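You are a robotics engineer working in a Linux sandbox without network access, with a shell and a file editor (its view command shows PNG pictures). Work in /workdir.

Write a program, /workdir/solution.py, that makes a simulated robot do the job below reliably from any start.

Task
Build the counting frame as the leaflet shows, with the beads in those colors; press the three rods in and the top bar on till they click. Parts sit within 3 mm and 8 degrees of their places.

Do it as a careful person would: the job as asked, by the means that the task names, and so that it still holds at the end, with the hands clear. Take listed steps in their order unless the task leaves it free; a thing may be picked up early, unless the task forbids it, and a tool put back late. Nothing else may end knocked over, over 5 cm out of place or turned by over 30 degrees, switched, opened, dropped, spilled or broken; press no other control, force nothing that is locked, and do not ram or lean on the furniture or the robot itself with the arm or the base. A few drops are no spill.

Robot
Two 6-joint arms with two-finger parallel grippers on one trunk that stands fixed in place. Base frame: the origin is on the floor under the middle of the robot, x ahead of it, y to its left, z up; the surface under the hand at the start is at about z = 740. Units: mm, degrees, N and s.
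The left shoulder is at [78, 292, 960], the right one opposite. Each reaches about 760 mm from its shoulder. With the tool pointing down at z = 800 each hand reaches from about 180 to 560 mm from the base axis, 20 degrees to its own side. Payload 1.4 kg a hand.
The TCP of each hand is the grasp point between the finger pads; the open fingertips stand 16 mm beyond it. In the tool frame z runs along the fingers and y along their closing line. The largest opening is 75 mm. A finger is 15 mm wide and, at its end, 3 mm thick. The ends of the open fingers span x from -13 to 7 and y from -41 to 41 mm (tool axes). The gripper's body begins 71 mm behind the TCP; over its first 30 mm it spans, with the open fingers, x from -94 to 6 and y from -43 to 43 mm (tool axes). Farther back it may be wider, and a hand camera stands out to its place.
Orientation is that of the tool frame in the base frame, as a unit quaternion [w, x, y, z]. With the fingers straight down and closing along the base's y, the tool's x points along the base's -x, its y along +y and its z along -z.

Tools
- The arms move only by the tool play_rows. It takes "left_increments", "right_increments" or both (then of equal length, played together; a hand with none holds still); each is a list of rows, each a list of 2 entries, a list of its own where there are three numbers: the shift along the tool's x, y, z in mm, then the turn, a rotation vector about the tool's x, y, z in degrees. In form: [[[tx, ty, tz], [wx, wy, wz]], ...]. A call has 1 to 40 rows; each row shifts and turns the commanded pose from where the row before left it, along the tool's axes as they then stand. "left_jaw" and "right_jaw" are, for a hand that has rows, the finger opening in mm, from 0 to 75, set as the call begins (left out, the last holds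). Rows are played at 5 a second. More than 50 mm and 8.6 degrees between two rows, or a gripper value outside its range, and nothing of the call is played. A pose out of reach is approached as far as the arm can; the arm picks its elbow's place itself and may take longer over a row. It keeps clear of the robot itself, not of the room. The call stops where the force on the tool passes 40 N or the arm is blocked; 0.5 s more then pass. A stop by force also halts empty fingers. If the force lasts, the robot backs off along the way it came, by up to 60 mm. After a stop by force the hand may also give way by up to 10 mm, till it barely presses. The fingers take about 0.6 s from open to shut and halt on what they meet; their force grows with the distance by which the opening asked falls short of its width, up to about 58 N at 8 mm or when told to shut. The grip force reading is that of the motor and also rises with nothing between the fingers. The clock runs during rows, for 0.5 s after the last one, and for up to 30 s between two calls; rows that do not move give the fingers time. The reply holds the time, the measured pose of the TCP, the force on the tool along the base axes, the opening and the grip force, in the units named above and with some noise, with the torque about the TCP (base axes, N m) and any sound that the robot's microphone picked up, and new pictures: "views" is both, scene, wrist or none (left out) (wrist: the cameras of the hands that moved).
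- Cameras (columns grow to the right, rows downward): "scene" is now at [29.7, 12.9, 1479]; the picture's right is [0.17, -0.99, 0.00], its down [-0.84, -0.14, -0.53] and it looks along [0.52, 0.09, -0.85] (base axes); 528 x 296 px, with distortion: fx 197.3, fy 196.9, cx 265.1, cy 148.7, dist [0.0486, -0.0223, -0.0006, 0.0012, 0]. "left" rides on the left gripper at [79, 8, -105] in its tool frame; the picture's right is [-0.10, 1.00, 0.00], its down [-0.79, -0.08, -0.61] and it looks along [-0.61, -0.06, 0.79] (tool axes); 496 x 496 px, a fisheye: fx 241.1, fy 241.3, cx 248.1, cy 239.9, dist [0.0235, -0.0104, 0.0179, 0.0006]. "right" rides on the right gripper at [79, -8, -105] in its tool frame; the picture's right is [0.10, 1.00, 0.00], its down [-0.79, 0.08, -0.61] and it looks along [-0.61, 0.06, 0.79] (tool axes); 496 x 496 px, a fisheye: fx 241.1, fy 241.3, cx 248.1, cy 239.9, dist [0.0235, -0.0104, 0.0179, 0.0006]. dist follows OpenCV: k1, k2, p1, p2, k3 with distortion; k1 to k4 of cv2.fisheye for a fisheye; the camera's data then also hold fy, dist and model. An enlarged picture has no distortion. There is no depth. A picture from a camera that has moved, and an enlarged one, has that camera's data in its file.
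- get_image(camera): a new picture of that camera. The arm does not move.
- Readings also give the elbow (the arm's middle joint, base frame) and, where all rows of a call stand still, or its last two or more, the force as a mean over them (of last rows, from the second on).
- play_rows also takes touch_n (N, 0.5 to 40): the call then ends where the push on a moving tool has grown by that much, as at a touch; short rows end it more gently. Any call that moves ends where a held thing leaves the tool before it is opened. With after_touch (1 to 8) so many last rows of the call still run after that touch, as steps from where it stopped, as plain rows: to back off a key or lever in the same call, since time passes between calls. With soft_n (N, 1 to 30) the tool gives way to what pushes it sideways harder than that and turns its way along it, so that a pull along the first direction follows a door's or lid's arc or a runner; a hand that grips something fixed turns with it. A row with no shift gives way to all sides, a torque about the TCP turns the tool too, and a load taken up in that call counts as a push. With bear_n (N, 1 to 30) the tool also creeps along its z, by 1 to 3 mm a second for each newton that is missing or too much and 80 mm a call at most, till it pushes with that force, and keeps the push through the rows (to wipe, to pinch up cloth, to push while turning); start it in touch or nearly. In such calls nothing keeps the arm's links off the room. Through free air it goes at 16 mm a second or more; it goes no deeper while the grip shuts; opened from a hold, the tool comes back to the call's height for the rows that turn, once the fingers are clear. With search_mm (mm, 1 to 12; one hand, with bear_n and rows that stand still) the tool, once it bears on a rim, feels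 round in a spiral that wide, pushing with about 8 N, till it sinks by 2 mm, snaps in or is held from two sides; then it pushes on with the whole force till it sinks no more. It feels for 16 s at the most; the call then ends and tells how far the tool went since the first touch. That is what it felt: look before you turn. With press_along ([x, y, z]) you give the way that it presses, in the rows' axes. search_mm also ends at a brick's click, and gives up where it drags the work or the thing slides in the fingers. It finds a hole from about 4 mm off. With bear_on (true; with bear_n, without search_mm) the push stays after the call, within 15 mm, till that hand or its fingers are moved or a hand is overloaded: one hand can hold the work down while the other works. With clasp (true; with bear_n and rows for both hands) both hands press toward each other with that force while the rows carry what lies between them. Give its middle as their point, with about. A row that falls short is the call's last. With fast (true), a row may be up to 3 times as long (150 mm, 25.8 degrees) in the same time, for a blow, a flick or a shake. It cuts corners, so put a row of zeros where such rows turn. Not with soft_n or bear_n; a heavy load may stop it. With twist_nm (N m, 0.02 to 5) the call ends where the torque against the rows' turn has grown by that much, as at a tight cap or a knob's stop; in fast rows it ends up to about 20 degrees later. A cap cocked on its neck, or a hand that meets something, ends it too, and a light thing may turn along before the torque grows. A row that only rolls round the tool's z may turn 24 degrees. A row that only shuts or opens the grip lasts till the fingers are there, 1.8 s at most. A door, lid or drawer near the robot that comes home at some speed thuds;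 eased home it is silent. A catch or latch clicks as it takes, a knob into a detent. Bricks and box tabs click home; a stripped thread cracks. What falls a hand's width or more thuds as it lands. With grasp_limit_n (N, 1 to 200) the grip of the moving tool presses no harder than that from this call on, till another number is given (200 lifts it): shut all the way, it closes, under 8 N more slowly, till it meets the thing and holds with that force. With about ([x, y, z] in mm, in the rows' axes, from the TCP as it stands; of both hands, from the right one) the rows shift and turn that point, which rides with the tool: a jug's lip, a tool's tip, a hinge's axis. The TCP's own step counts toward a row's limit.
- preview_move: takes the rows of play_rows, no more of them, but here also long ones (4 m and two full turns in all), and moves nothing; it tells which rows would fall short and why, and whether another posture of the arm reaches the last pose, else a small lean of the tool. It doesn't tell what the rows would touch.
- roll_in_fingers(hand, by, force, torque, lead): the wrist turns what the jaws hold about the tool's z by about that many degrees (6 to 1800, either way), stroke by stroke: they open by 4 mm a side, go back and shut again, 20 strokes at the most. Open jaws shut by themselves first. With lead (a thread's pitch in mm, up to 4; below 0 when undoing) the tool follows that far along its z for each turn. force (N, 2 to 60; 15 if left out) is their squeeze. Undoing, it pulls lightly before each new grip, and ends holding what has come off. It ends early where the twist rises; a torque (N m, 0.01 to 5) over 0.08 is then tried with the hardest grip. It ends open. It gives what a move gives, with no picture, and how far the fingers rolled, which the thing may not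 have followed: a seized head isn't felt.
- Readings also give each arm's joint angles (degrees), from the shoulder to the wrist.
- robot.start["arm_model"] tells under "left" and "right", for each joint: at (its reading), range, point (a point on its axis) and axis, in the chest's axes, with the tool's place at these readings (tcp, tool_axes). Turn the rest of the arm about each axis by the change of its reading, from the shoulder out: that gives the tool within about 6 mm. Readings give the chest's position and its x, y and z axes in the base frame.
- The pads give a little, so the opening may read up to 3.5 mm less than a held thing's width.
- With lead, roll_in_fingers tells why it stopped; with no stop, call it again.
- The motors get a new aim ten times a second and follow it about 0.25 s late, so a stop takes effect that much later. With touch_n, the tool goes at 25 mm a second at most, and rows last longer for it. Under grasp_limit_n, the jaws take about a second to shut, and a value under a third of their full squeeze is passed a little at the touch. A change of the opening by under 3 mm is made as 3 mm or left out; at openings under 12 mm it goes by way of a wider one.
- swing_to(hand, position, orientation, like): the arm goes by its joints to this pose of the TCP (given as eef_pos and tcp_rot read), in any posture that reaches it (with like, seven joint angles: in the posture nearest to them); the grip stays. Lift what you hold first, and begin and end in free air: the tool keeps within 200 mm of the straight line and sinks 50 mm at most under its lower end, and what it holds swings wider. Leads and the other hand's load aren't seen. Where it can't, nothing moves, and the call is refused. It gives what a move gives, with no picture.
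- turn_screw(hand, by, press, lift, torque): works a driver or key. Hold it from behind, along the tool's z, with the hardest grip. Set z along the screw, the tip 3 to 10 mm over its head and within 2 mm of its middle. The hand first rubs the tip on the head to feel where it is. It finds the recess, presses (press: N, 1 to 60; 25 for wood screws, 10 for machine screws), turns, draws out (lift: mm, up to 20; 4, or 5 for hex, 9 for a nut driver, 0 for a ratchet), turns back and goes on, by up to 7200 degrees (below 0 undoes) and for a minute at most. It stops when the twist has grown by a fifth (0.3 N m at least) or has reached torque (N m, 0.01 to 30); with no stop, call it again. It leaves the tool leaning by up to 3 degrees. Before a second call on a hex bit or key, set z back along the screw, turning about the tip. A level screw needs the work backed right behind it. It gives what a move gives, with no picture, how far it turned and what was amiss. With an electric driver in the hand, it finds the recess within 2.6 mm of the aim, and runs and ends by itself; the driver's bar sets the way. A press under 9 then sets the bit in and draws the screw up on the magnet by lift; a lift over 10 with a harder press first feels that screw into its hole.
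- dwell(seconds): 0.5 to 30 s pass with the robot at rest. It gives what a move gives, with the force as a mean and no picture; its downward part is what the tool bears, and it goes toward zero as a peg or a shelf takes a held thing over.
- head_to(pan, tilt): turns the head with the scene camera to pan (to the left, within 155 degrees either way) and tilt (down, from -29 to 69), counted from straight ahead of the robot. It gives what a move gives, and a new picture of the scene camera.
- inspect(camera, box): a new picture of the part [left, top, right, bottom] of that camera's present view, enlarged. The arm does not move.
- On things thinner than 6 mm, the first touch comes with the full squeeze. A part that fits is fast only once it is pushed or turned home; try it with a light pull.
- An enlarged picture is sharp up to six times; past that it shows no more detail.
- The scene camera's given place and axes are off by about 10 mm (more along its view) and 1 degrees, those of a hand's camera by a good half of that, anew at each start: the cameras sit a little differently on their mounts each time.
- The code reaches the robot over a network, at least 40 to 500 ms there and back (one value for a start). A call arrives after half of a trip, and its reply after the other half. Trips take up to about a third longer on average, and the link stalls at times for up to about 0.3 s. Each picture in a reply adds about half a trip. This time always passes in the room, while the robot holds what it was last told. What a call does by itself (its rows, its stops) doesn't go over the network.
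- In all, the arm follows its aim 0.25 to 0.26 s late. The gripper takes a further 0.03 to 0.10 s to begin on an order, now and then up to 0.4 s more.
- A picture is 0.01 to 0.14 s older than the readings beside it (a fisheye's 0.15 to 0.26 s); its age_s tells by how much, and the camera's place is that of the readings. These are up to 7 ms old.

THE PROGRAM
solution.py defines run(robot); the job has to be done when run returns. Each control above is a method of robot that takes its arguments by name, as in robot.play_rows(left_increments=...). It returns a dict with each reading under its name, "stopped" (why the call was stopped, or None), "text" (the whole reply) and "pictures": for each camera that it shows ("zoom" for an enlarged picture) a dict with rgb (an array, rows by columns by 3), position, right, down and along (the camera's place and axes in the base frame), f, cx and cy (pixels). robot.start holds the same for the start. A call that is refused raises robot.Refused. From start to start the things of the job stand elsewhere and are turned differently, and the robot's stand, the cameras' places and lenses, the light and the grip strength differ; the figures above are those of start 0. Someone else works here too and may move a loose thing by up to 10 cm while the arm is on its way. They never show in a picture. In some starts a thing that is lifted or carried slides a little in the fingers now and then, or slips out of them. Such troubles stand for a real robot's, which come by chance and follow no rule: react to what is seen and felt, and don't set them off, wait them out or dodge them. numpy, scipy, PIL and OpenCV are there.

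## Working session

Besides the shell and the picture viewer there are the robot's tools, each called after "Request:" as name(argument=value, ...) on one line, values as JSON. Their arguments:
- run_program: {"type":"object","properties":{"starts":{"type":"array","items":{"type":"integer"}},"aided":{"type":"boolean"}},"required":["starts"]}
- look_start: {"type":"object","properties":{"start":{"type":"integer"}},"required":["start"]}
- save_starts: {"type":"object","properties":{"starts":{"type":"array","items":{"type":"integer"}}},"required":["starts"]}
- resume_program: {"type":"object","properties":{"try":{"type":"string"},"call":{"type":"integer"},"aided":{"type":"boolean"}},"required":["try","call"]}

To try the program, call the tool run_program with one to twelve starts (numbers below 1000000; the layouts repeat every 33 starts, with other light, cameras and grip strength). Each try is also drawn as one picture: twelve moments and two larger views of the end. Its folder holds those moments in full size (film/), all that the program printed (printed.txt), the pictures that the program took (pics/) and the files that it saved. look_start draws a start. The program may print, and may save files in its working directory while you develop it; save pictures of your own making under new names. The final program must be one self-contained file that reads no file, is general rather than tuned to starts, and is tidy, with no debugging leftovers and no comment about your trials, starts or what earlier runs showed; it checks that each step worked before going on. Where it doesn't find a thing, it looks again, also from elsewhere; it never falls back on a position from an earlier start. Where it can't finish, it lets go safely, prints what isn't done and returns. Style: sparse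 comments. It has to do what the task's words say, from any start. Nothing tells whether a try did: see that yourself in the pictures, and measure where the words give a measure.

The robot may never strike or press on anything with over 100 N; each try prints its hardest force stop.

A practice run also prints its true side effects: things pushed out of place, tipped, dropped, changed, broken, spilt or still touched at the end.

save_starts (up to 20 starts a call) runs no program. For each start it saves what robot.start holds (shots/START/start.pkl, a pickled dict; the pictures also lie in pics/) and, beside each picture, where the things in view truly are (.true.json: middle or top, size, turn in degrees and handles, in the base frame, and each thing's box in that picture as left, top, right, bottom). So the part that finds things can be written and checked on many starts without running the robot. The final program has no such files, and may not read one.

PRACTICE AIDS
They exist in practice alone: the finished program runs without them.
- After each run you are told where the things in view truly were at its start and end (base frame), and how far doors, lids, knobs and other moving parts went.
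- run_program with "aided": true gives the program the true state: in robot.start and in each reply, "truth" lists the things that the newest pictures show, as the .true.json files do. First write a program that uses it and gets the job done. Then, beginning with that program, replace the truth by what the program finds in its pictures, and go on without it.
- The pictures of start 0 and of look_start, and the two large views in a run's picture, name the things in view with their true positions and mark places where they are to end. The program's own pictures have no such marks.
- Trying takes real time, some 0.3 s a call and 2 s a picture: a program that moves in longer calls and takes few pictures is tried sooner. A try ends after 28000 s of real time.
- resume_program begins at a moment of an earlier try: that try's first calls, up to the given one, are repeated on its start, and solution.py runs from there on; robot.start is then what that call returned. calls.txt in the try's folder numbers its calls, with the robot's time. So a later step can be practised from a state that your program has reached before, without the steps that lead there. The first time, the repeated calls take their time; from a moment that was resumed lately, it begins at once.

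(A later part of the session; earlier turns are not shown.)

View /workdir/tmp/m.png

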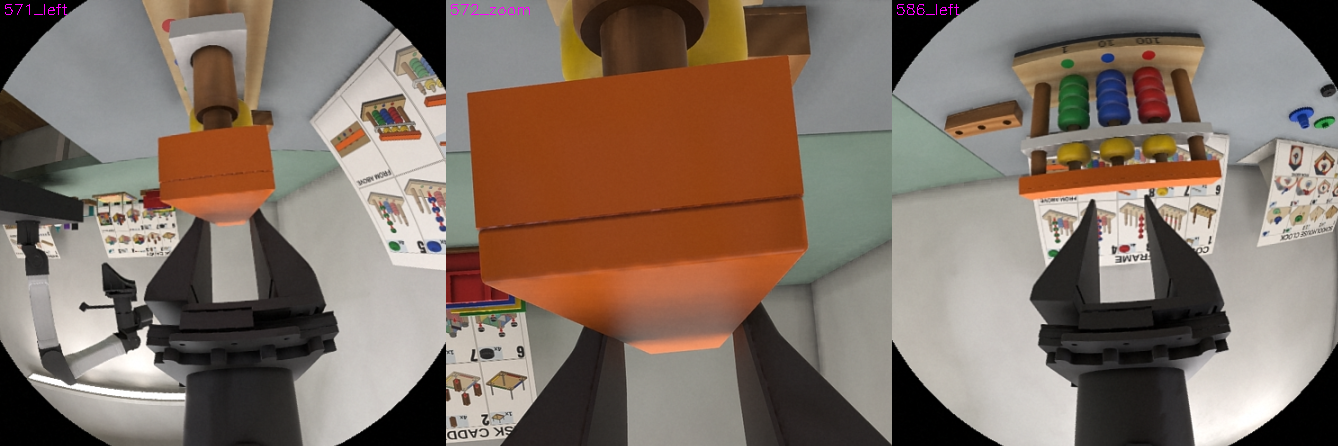

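```bash
cd /workdir && cat build.sh && cat dev.py && wc -l src/*.py && ls runs
```

```text
#!/bin/bash
# build.sh [extra files] -> solution.py ; build.sh final -> without #dbg lines
cd /workdir
if [ "$1" = final ]; then cat src/*.py | grep -v '#dbg$' > solution.py; else cat src/*.py "$@" > solution.py; fi
python -m py_compile solution.py


import pickle,time,traceback
np.set_printoptions(precision=1,suppress=True,linewidth=200)
TRIES=3
def note(*a): print(*a,end=' ')
def extra(r): return [l for l in r['text'].split('\n') if l and not l.startswith(('left','right','chest','head','t:'))] or ''
class Log:
    def __init__(s,robot): s.r=robot;s.n=0;s.start=robot.start;s.Refused=robot.Refused;s.log=[('start',{},{k:v for k,v in robot.start.items() if k!='pictures'})]
    def __getattr__(s,n):
        def f(**k):
            r=getattr(s.r,n)(**k);s.log.append((n,k,{a:b for a,b in r.items() if a!='pictures'}))
            s.n+=n in('get_image','inspect')
            if n=='play_rows' and extra(r) and extra(r)!=['heard: snap']: note('<'+' '.join(extra(r)).replace('heard: ','')+'>')
            return r
        return f
run0=run
def run(robot):
    L=Log(robot);t=time.time()
    try: run0(L)
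    finally:
        print('\ncalls',len(L.log),'real',round(time.time()-t),'cpu',round(time.process_time()));pickle.dump(L.log,open('log.pkl','wb'))
  136 src/a_geom.py
  283 src/c_vision.py
  135 src/d_models.py
  240 src/e_arm.py
  311 src/f_world.py
  267 src/g_plan.py
  421 src/h_job.py
 1793 total
002_start1
003_start0
004_start0
005_start0
006_start0
007_start3
008_start0
008_start1
008_start17
008_start4
008_start8
008_start9
009_start0
010_start0
011_start0
012_start0
013_start0
014_start0
015_start0
016_start0
017_start0
018_start0
```

```bash
cd /workdir && cat src/a_geom.py src/c_vision.py src/d_models.py
```

```text
"""Builds the counting frame: rods, beads, middle beam, yellow beads, top bar."""
import functools
import itertools

import cv2
import numpy as np
from scipy.spatial import ConvexHull, cKDTree
from scipy.spatial.transform import Rotation

TABLE = 740.0
HANDS = ("left", "right")
SIDE = {"left": 1, "right": -1}
UP = np.array([0.0, 0.0, 1.0])
norm = np.linalg.norm


# ---------------------------------------------------------------- geometry

def spin(axis, degrees):
    c, s = np.cos(np.radians(degrees)), np.sin(np.radians(degrees))
    i, j = (axis + 1) % 3, (axis + 2) % 3
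    R = np.eye(3)
    R[i, i], R[i, j], R[j, i], R[j, j] = c, -s, s, c
    return R


def frame(p=(0, 0, 0), R=None):
    T = np.eye(4)
    T[:3, 3] = p
    if R is not None:
        T[:3, :3] = R
    return T


def flat(x, y, z, yaw=0.0):
    return frame((x, y, z), spin(2, yaw))


def inv(T):
    return frame(-T[:3, :3].T @ T[:3, 3], T[:3, :3].T)


def carry(T, P):
    return np.asarray(P, float) @ T[:3, :3].T + T[:3, 3]


def turn(degrees):
    return cv2.Rodrigues(np.radians(np.array(degrees, float)))[0]


def turn_of(R):
    return np.degrees(Rotation.from_matrix(R).as_rotvec())


def step(v):
    return frame(v[:3], turn(v[3:]))


def step_of(T):
    return np.r_[T[:3, 3], turn_of(T[:3, :3])]


def shifted(T, by):
    return frame(T[:3, 3] + by, T[:3, :3])


def raised(T, by):
    return shifted(T, UP * by)


def between(A, B, s):
    R = A[:3, :3] @ turn(s * turn_of(A[:3, :3].T @ B[:3, :3]))
    return frame((1 - s) * A[:3, 3] + s * B[:3, 3], R)


def yaw_of(T):
    return np.degrees(np.arctan2(T[1, 0], T[0, 0]))


def wrap(a, period=360.0):
    return (a + period / 2) % period - period / 2


def unit(v):
    return v / (norm(v, axis=-1, keepdims=True) + 1e-12)


def lean_of(T):
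    return np.degrees(np.arccos(np.clip(T[2, 2], -1, 1)))


def aligning(a, b):
    """The least rotation that takes direction a to direction b."""
    c = np.cross(a, b)
    return turn(unit(c) * np.degrees(np.arctan2(norm(c), a @ b)))


def circle(r, z, x=0.0, y=0.0, n=32):
    a = np.arange(n) * 2 * np.pi / n
    return np.c_[x + r * np.cos(a), y + r * np.sin(a), np.full(n, float(z))]


def lathe(profile, x=0.0, y=0.0, n=32):
    return np.vstack([circle(r, z, x, y, n) for r, z in profile])


def block(xs, ys, zs):
    return np.array(list(itertools.product(xs, ys, zs)), float)


def oblong(x, y, z):
    return np.array([[-x, -y, z], [x, -y, z], [x, y, z], [-x, y, z]], float)


class Solid:
    """A convex body, for hiding and for clearance."""

    def __init__(self, points):
        planes = np.unique(ConvexHull(points).equations.round(4), axis=0)
        self.points, self.normals, self.offsets = points, planes[:, :3], planes[:, 3]
        self.centre = (points.min(0) + points.max(0)) / 2
        self.radius = norm(points - self.centre, axis=1).max()

    def distance(self, P):
        return (P @ self.normals.T + self.offsets).max(-1)

    def hides(self, eye, P, margin):
        a = self.normals @ eye + self.offsets - margin
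        d = (P - eye) @ self.normals.T
        d[np.abs(d) < 1e-9] = 1e-9
        t = -a / d
        enter = np.maximum(np.where(d < 0, t, 0).max(1), 0)
        leave = np.minimum(np.where(d > 0, t, 1).min(1), 1 - 2.0 / norm(P - eye, axis=1))
        return enter < leave


# ---------------------------------------------------------------- pictures

# hue from, hue to, least and most saturation, least brightness (grey is 1)
COLOURS = {
    "red": (-14, 11, 0.42, 2, 0.15),
    "blue": (210, 255, 0.40, 2, 0.15),
    "green": (98, 150, 0.36, 2, 0.15),
    "yellow": (41, 64, 0.52, 2, 0.30),
    "orange": (11, 29, 0.48, 2, 0.25),
    "brown": (13, 32, 0.42, 2, 0.18),
    "brass": (28, 54, 0.66, 2, 0.20),
    "tan": (27, 62, 0.19, 0.64, 0.42),
    "white": (0, 360, -1, 0.17, 0.85),
}


def ramp(x, width):
    return np.clip(0.5 + x / width, 0, 1)


def likeness(rgb, colour):
    hsv = cv2.cvtColor(rgb, cv2.COLOR_RGB2HSV)
    h, s, v = hsv[..., 0], hsv[..., 1], hsv[..., 2]
    if colour == "black":
        return ramp(0.55 - v, 0.2) * ramp(0.12 - s * v, 0.06)
    h0, h1, s0, s1, v0 = COLOURS[colour]
    hue = 1.0 if h1 - h0 >= 360 else ramp((h1 - h0) / 2 - np.abs(wrap(h - (h0 + h1) / 2)), 5)
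    return hue * ramp(s - s0, 0.12) * ramp(s1 - s, 0.1) * ramp(v - v0, 0.15)


def grey_of(rgb):
    rgb = rgb.reshape(-1, 3).astype(np.float32)
    top = rgb.max(1)
    dull = (top > 70) & (top < 245) & (top - rgb.min(1) < 0.2 * top)
    return np.median(rgb[dull & (rgb[:, 1] < 0.527 * (rgb[:, 0] + rgb[:, 2]))], 0)


class Picture:
    def __init__(self, data, grey):
        self.rgb = cv2.GaussianBlur(data["rgb"].astype(np.float32), (0, 0), 0.7) / grey
        self.size = np.array(self.rgb.shape[1::-1])
        self.f = np.array([data["f"], data.get("fy", data["f"])])
        self.c = np.array([data["cx"], data["cy"]])
        self.lens, self.k = data.get("model"), data.get("dist")
        u, _, vt = np.linalg.svd(np.array([data["right"], data["down"], data["along"]]).T)
        self.read = frame(data["position"], u @ vt)
        self.pose = self.read

    def bend(self, r):
        k, r2 = self.k, r * r
        if self.lens == "fisheye":
            return 1 + r2 * (k[0] + r2 * (k[1] + r2 * (k[2] + r2 * k[3])))
        return 1 + r2 * (k[0] + r2 * k[1]) if self.lens else np.ones_like(r)

    def pixels(self, P):
        """Pixels of points given in the camera's frame."""
        side = norm(P[..., :2], axis=-1) + 1e-9
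        if self.lens == "fisheye":
            r = np.arctan2(side, P[..., 2])
        else:
            r = side / np.maximum(P[..., 2], 1e-3)
        return P[..., :2] * (r * self.bend(np.minimum(r, 1.5)) / side)[..., None] * self.f + self.c

    def rays(self, uv):
        u = (np.asarray(uv, float) - self.c) / self.f
        r = bent = norm(u, axis=-1) + 1e-9
        for _ in range(8):
            r = bent / self.bend(r)
        angle = r if self.lens == "fisheye" else np.arctan(r)
        return np.concatenate([u * (np.sin(angle) / bent)[..., None], np.cos(angle)[..., None]], -1)

    def project(self, P):
        return self.pixels(carry(inv(self.pose), P))

    def on_level(self, uv, z):
        d = self.rays(uv) @ self.pose[:3, :3].T
        return self.pose[:3, 3] + d * (z - self.pose[2, 3]) / np.minimum(d[..., 2:], -1e-3)

    def shows(self, uv, rim=3):
        inside = ((uv >= rim) & (uv < self.size - 1 - rim)).all(-1)
        return inside & (norm(uv - self.c, axis=-1) < 272) if self.lens == "fisheye" else inside

    def sample(self, uv):
        return cv2.remap(self.rgb, uv.astype(np.float32), None, cv2.INTER_LINEAR,
                         borderMode=cv2.BORDER_REPLICATE)


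class Edge:
    """The outline of a convex body or, given the way it faces, the rim of a flat patch or hole."""

    def __init__(self, points, colour, solid=0, facing=None, hole=False, heights=None, dense=1.0):
        self.points, self.colour, self.solid = points, colour, solid
        self.facing, self.hole, self.heights, self.dense = facing, hole, heights, dense
        self.centre = points.mean(0)

    def moved(self, T, solid):
        return Edge(carry(T, self.points), self.colour, self.solid + solid,
                    None if self.facing is None else T[:3, :3] @ self.facing, self.hole,
                    self.heights and tuple(np.add(self.heights, T[2, 3])), self.dense)

    def samples(self, eye, f):
        """Points along the edge, and points a little off the coloured side."""
        if self.facing is not None and unit(eye - self.centre) @ self.facing < 0.15:
            return np.zeros((2, 0, 3))
        along = unit(self.centre - eye)
        across = aligning(UP, along)[:, :2]
        d = self.points - eye
        plane = (d @ across) / np.maximum(d @ along, 1.0)[:, None]
        ring = cv2.convexHull(plane.astype(np.float32) * 1000, returnPoints=False).ravel()
        if len(ring) < 3:
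            return np.zeros((2, 0, 3))
        a, b = d[ring], d[np.roll(ring, -1)]
        normals = unit(np.cross(a, b)) * (1 if self.hole else -1)
        normals *= np.sign(np.sum(np.cross(a, b) @ along))
        ends = np.cumsum(norm(unit(b) - unit(a), axis=1))
        n = int(np.clip(self.dense * ends[-1] * f / 5, 14, 90 * self.dense))
        at = (np.arange(n) + 0.5) / n * ends[-1]
        i = np.searchsorted(ends, at)
        begins = np.r_[0, ends[:-1]]
        s = ((at - begins[i]) / (ends[i] - begins[i]))[:, None]
        ra, rb = norm(a[i], axis=1)[:, None], norm(b[i], axis=1)[:, None]
        s = s * ra / (s * ra + (1 - s) * rb)
        P = eye + a[i] * (1 - s) + b[i] * s
        keep = np.ones(n, bool)
        if self.heights:
            keep = (P[:, 2] > self.heights[0]) & (P[:, 2] < self.heights[1])
        return np.array([P, P + normals[i] * 0.1])[:, keep]


def visible_edges(pic, model, T, screens):
    """Unhidden edge points of a model at T (camera frame), their pixels, normals and colours."""
    eye = inv(T)[:3, 3]
    parts = [e.samples(eye, pic.f[0]) for e in model.edges]
    P, Q = np.concatenate(parts, 1)
    index = np.repeat(np.arange(len(parts)), [p.shape[1] for p in parts])
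    C = carry(T, P)
    uv = pic.pixels(C)
    keep = pic.shows(uv) & (C[:, 2] > 15)
    own = np.array([e.solid for e in model.edges])[index]
    for i, solid in enumerate(model.solids):
        keep &= (own == i) | ~solid.hides(eye, P, 0.4)
    for solid, to_solid, margin in screens:
        if keep.any():
            keep[keep] = ~solid.hides(to_solid[:3, 3], carry(to_solid, C[keep]), margin)
    normal = unit(pic.pixels(carry(T, Q[keep])) - uv[keep])
    return P[keep], uv[keep], normal, np.array([e.colour for e in model.edges])[index[keep]]


def find_edges(pic, uv, normal, colours, reach):
    """How far along each normal its edge lies (px), and how well it shows."""
    pitch = max(0.5, reach.max() / 28)
    half, gap = max(1, round(1.0 / pitch)), max(1, round(2.0 / pitch))
    n = int(np.ceil(reach.max() / pitch)) + gap + 1
    t = np.arange(-n, n + 1) * pitch
    line = uv[:, None] + t[:, None] * normal[:, None]
    side = normal[:, None, ::-1] * [1, -1]
    rgb = (pic.sample(line - side) + pic.sample(line) + pic.sample(line + side)) / 3
    change = np.roll(rgb, half, 1) - np.roll(rgb, -half, 1)
    strength = norm(change, axis=2)
    score = np.zeros_like(strength)
    for colour in set(colours):
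        k = colours == colour
        like = likeness(rgb[k], colour)
        inner, outer = np.roll(like, gap, 1), np.roll(like, -gap, 1)
        if colour in ("white", "black"):
            strength[k] = np.maximum(change[k].sum(2) * (0.6 if colour == "white" else -0.6), 0)
            outer = outer * 0.3
        score[k] = strength[k] / (strength[k] + 0.25) * inner * (1 - 0.8 * outer)
    peak = (strength >= np.roll(strength, 1, 1)) & (strength > np.roll(strength, -1, 1))
    score *= peak & (np.abs(t) <= reach[:, None])
    best = (score * np.exp(-0.7 * (t / reach[:, None]) ** 2)).argmax(1).clip(1, 2 * n - 1)
    rows = np.arange(len(uv))
    a, b, c = (strength[rows, best + i] for i in (-1, 0, 1))
    offset = t[best] + pitch * np.clip(0.5 * (a - c) / np.minimum(a - 2 * b + c, -1e-6), -1, 1)
    return offset, np.clip((score[rows, best] - 0.04) / 0.3, 0, 1)


class Fit:
    """A model's pose in the camera's frame, fitted to the edges in pictures from one place.

    The seventh unknown is how far all edges seem to lie outward, in pixels.
    """

    def __init__(self, pics, model, guess, cover, screens=(), reach=6.0):
        prior = np.pad(np.linalg.inv(cover), (0, 1))
        prior[6, 6] = 1 / 0.25**2
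        self.pose, self.share, self.count = guess, 0.0, 0
        T = guess
        for mm in [reach * 0.6**i for i in range(8) if reach * 0.6**i > 1.2] + [1.2, 1.0]:
            found = list(filter(None, (self.measure(pic, model, T, screens, mm) for pic in pics)))
            if not found:
                return
            J, offset, weight, scale = (np.concatenate(x) for x in zip(*found))
            drift, v = np.r_[step_of(inv(guess) @ T), 0], np.zeros(7)
            for width in (0.7, 0.45, 0.3, 0.2, 0.2):
                soft = np.maximum(scale * width, 0.45)
                w = weight / (1 + ((offset - J @ v) / soft) ** 2) ** 2 / (2 * soft) ** 2
                info = J.T @ (J * w[:, None])
                v = np.linalg.solve(info + prior, J.T @ (w * offset) - prior @ drift)
            T = T @ step(v[:6])
        hit = (weight > 0.15) & (np.abs(offset - J @ v) < np.maximum(0.9, 0.45 * scale))
        self.pose, self.share, self.count = T, hit.mean(), int(hit.sum())
        self.info = info[:6, :6] - np.outer(info[6, :6], info[6, :6]) / (info[6, 6] + prior[6, 6])
        self.pull = (self.info + prior[:6, :6]) @ step_of(inv(guess) @ T)

    @staticmethod
    def measure(pic, model, T, screens, mm):
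        P, uv, normal, colours = visible_edges(pic, model, T, screens)
        if len(P) < 6:
            return None
        scale = np.maximum(mm * pic.f[0] / norm(carry(T, P), axis=1), 2.0)
        offset, weight = find_edges(pic, uv, normal, colours, scale)
        J = [((pic.pixels(carry(T @ step(e * 0.02), P)) - uv) * normal).sum(1) / 0.02
             for e in np.eye(6)]
        return np.transpose(J + [np.ones(len(P))]), offset, weight, scale

    def finding(self, floor):
        """W and r such that W times the step from the guess is r, with unit noise."""
        value, axes = np.linalg.eigh(self.info)
        value, axes = value[value > 1e-3], axes[:, value > 1e-3]
        noise = np.diag(max(1.0, self.count / 60) / value) + axes.T @ np.diag(np.square(floor)) @ axes
        white = np.linalg.inv(np.linalg.cholesky(noise))
        return white @ axes.T, white @ (axes.T @ self.pull / value)


class TopView:
    """Pictures from one place, laid out on a level just over the table."""

    CORNER, CELL, SHAPE, LEVEL = np.array([150.0, -660.0]), 2.0, (350, 620), TABLE + 10

    def __init__(self, pics):
        P = self.place(np.moveaxis(np.indices(self.SHAPE), 0, -1))
        P = np.dstack([P, np.full(self.SHAPE, self.LEVEL)])
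        self.pic, self.then, self.rgb = pics[0], pics[0].pose, np.zeros(P.shape, np.float32)
        for pic in pics:
            C = carry(inv(pic.pose), P)
            uv = pic.pixels(C)
            shown = pic.shows(uv, 1) & (C[..., 2] > 20)
            self.rgb[shown] = pic.sample(uv)[shown]

    def place(self, cells):
        return self.CORNER + np.asarray(cells) * self.CELL

    def peaks(self, score, least, apart, most):
        score = score.copy()
        for _ in range(most):
            i, j = np.unravel_index(score.argmax(), score.shape)
            if score[i, j] < least:
                return
            yield i, j
            cv2.circle(score, (int(j), int(i)), int(apart), -1, -1)

    def at_height(self, xy, z):
        """Where a point of this view lies, by the camera's pose as it is now believed."""
        ray = self.pic.pose[:3, :3] @ carry(inv(self.then), (*xy, self.LEVEL))
        return (self.pic.pose[:3, 3] + ray * (z - self.pic.pose[2, 3]) / ray[2])[:2]

    def discs(self, colour, most=9):
        r = norm(np.indices((31, 31)) - 15, axis=0) * self.CELL
        inner, outer = (r > 7) & (r < 15), (r > 23) & (r < 28)
        kernel = inner / inner.sum() - 1.2 * outer / outer.sum()
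        score = cv2.filter2D(likeness(self.rgb, colour), -1, kernel.astype(np.float32))
        return [flat(*self.at_height(self.place(cell), TABLE + 8), TABLE + 8)
                for cell in self.peaks(score, 0.35, 26 / self.CELL, most)]

    def oblongs(self, colour, length, width, top, most=4):
        """Likely places (x, y and yaw) of a box of this colour and size."""
        like = likeness(self.rgb, colour)
        if colour == "white":
            like *= ramp(self.rgb.min(2) - 1.15, 0.3)
        like = cv2.resize(like, None, fx=0.5, fy=0.5, interpolation=cv2.INTER_AREA)
        u, v = (np.indices((67, 67)) - 33) * 2 * self.CELL
        scores, yaws = [], np.arange(0, 180, 4.0)
        for a in np.radians(yaws):
            out = np.maximum(np.abs(u * np.cos(a) + v * np.sin(a)) - length / 2,
                             np.abs(v * np.cos(a) - u * np.sin(a)) - width / 2)
            inner, outer = ramp(-out, 4), ramp(6 - np.abs(out - 12), 4)
            scores.append(cv2.filter2D(like, -1, (inner / inner.sum() - outer / outer.sum())))
        scores = np.array(scores)
        return [(*self.at_height(self.place((2 * i + 0.5, 2 * j + 0.5)), top), yaws[scores[:, i, j].argmax()])
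                for i, j in self.peaks(scores.max(0), 0.25, 20 / self.CELL, most)]


# ---------------------------------------------------------------- the kit and the gripper

PLATE, SHOULDER, NECK, POST_TOP = 24.0, 101.0, 140.0, 152.0
PITCH, POST_X, DOT_Y = 42.0, 80.0, -31.0
ROD, FERRULE, ROD_FOOT = 140.0, 15.0, 9.0
RACK_PITCH, RACK_FLOOR, RACK_TOP = 44.0, 3.5, 26.0
COLUMNS = ("red", "blue", "green")
HALF_HEIGHT = {"bead": 8.0, "beam": 6.0, "bar": 8.5, "rod": ROD / 2, "foot": 0.0, "rack": 0.0}


class Model:
    """Edges to see it by, solids that hide things, and balls that fill it."""

    def __init__(self, edges, solids, balls=()):
        self.edges, self.solids = edges, [Solid(s) for s in solids]
        self.balls = np.vstack(balls) if len(balls) else np.zeros((0, 4))
        points = np.vstack([e.points for e in edges])
        self.centre = (points.min(0) + points.max(0)) / 2
        self.radius = norm(points - self.centre, axis=1).max()

    def balls_at(self, T):
        return np.c_[carry(T, self.balls[:, :3]), self.balls[:, 3]]


def joined(parts):
    """One model of several, each given by its kind and its pose."""
    edges, solids, balls = [], [], []
    for kind, T in parts:
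        edges += [e.moved(T, len(solids)) for e in MODELS[kind].edges]
        solids += [carry(T, s.points) for s in MODELS[kind].solids]
        balls.append(MODELS[kind].balls_at(T))
    return Model(edges, solids, balls)


def balls_in(low, high, r=5.0):
    spans = [np.linspace(a + r, b - r, int(np.ceil((b - a - 2 * r) / 9)) + 1)
             for a, b in zip(low, high)]
    P = block(spans[0], spans[1], spans[2][-1:])
    return np.c_[P, np.full(len(P), r + 0.5)]


def balls_up(x, z0, z1, r):
    z = np.linspace(z0 + r, z1 - r, int((z1 - z0) / 6))
    return np.c_[np.full(len(z), x), np.zeros(len(z)), z, np.full(len(z), r + 0.5)]


def bead_model(colour):
    arc = np.linspace(0, np.pi / 2, 5)
    profile = [(12 + 5 * np.sin(a), s * (3 + 5 * np.cos(a))) for s in (-1, 1) for a in arc]
    edges = [Edge(lathe(profile, n=48), colour)]
    edges += [Edge(circle(6.5, s * 6.7), colour, facing=s * UP, hole=True) for s in (-1, 1)]
    solid = lathe([(14, -8), (17, -4), (17, 4), (14, 8)], n=12)
    return Model(edges, [solid], [np.c_[circle(9, 0, n=8), np.full(8, 8.5)]])


def rod_model():
    h = ROD / 2
    profile, joint = [(6, -h), (6, h - 4), (3.5, h)], FERRULE - h
    edges = [Edge(lathe(profile), "tan", heights=(joint + 1, h + 1), dense=1.5),
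             Edge(lathe([(6, -h), (6, joint)]), "brass", heights=(-h - 1, joint - 0.5), dense=2)]
    return Model(edges, [lathe(profile, n=8)], [balls_up(0, -h, h, 6)])


def beam_model():
    edges = []
    for s in (-1, 1):
        edges.append(Edge(oblong(95, 14, 6 * s), "white", facing=s * UP, dense=2))
        for x, r in ((-POST_X, 8.5), (-PITCH, 6.5), (0, 6.5), (PITCH, 6.5), (POST_X, 8.5)):
            edges.append(Edge(circle(r, 6 * s, x), "white", facing=s * UP, hole=True))
    return Model(edges, [block((-95, 95), (-14, 14), (-6, 6))],
                 [balls_in((-95, -14, -6), (95, 14, 6))])


def bar_model():
    body = block((-95, 95), (-14, 14), (-8.5, 8.5))
    return Model([Edge(body, "orange", dense=2.5)], [body],
                 [balls_in((-95, -14, -8.5), (95, 14, 8.5))])


def rack_model():
    body = block((-62, 62), (-18, 18), (0, RACK_TOP))
    return Model([Edge(body, "brown", dense=2)], [body],
                 [balls_in((-62, -18, 0), (62, 18, RACK_TOP))])


def foot_model():
    edges = [Edge(block((-100, 100), (-45, 45), (9, PLATE)), "tan", dense=2)]
    solids = [block((-100, 100), (-45, 45), (0, PLATE))]
    balls = [balls_in((-100, -45, 0), (100, 45, PLATE))]
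    for x in (-POST_X, POST_X):
        for r, z0, z1 in ((10, PLATE, SHOULDER), (8, SHOULDER, NECK), (5, NECK, POST_TOP)):
            profile = [(r, z0), (r, z1 - 1), (r - 1, z1)]
            span = (z0 + (1 if z0 > PLATE else -1), z1 + (1 if z1 == POST_TOP else -2))
            edges.append(Edge(lathe(profile, x), "brown", len(solids), heights=span))
            solids.append(lathe(profile[:2], x, n=10))
            balls.append(balls_up(x, z0 - r, z1 + r / 3, r))
    for i, colour in enumerate(COLUMNS):
        x = (i - 1) * PITCH
        edges.append(Edge(circle(6.25, PLATE, x), "tan", facing=UP, hole=True))
        edges.append(Edge(circle(6.8, PLATE, x, DOT_Y), colour, facing=UP))
    return Model(edges, solids, balls)


def finger_parts(gap):
    """Tip, middle and root of both fingers; a section is z, least x, inner y and thickness."""
    sections = [(16, -4.1, 0, 2.8), (-8, -24.3, 0.5, 7.7), (-45, -57.4, 4.5, 21.8), (-63, -94, 3, 27)]
    corners = [np.array([[x, y, z], [7.8, 0, z], [7.8, t, z], [x, y + 2.5, z]])
               for z, x, y, t in sections]
    return [(np.vstack(corners[i:i + 2]) + [0, gap / 2, 0]) * [1, s, 1]
            for s in (-1, 1) for i in range(3)]


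def finger_model(gap):
    spans = [(-7, 30), (-44, -9), None] * 2
    return Model([Edge(p, "black", heights=s, dense=2)
                  for p, s in zip(finger_parts(gap), spans) if s], [])


@functools.cache
def hand_solids(hand, gap):
    """Fingers, palm, motor and wrist, and last the camera's stalk and the camera."""
    wide = max(44, gap / 2 + 27)
    camera = frame((86, 8 * SIDE[hand], -115), spin(1, -38))
    return [Solid(p) for p in finger_parts(gap) + [
        block((-94, 8), (-wide, wide), (-63, -76)),
        block((-94, 6), (-44, 44), (-76, -96)),
        lathe([(33, -96), (33, -200)], -44, n=10),
        block((-20, 80), (-9, 9), (-109, -121)),
        carry(camera, block((-13, 13), (-13, 13), (-13, 13)))]]


MODELS = {"rod": rod_model(), "beam": beam_model(), "bar": bar_model(), "rack": rack_model(),
          "foot": foot_model(), **{c: bead_model(c) for c in COLUMNS + ("yellow",)}}
```

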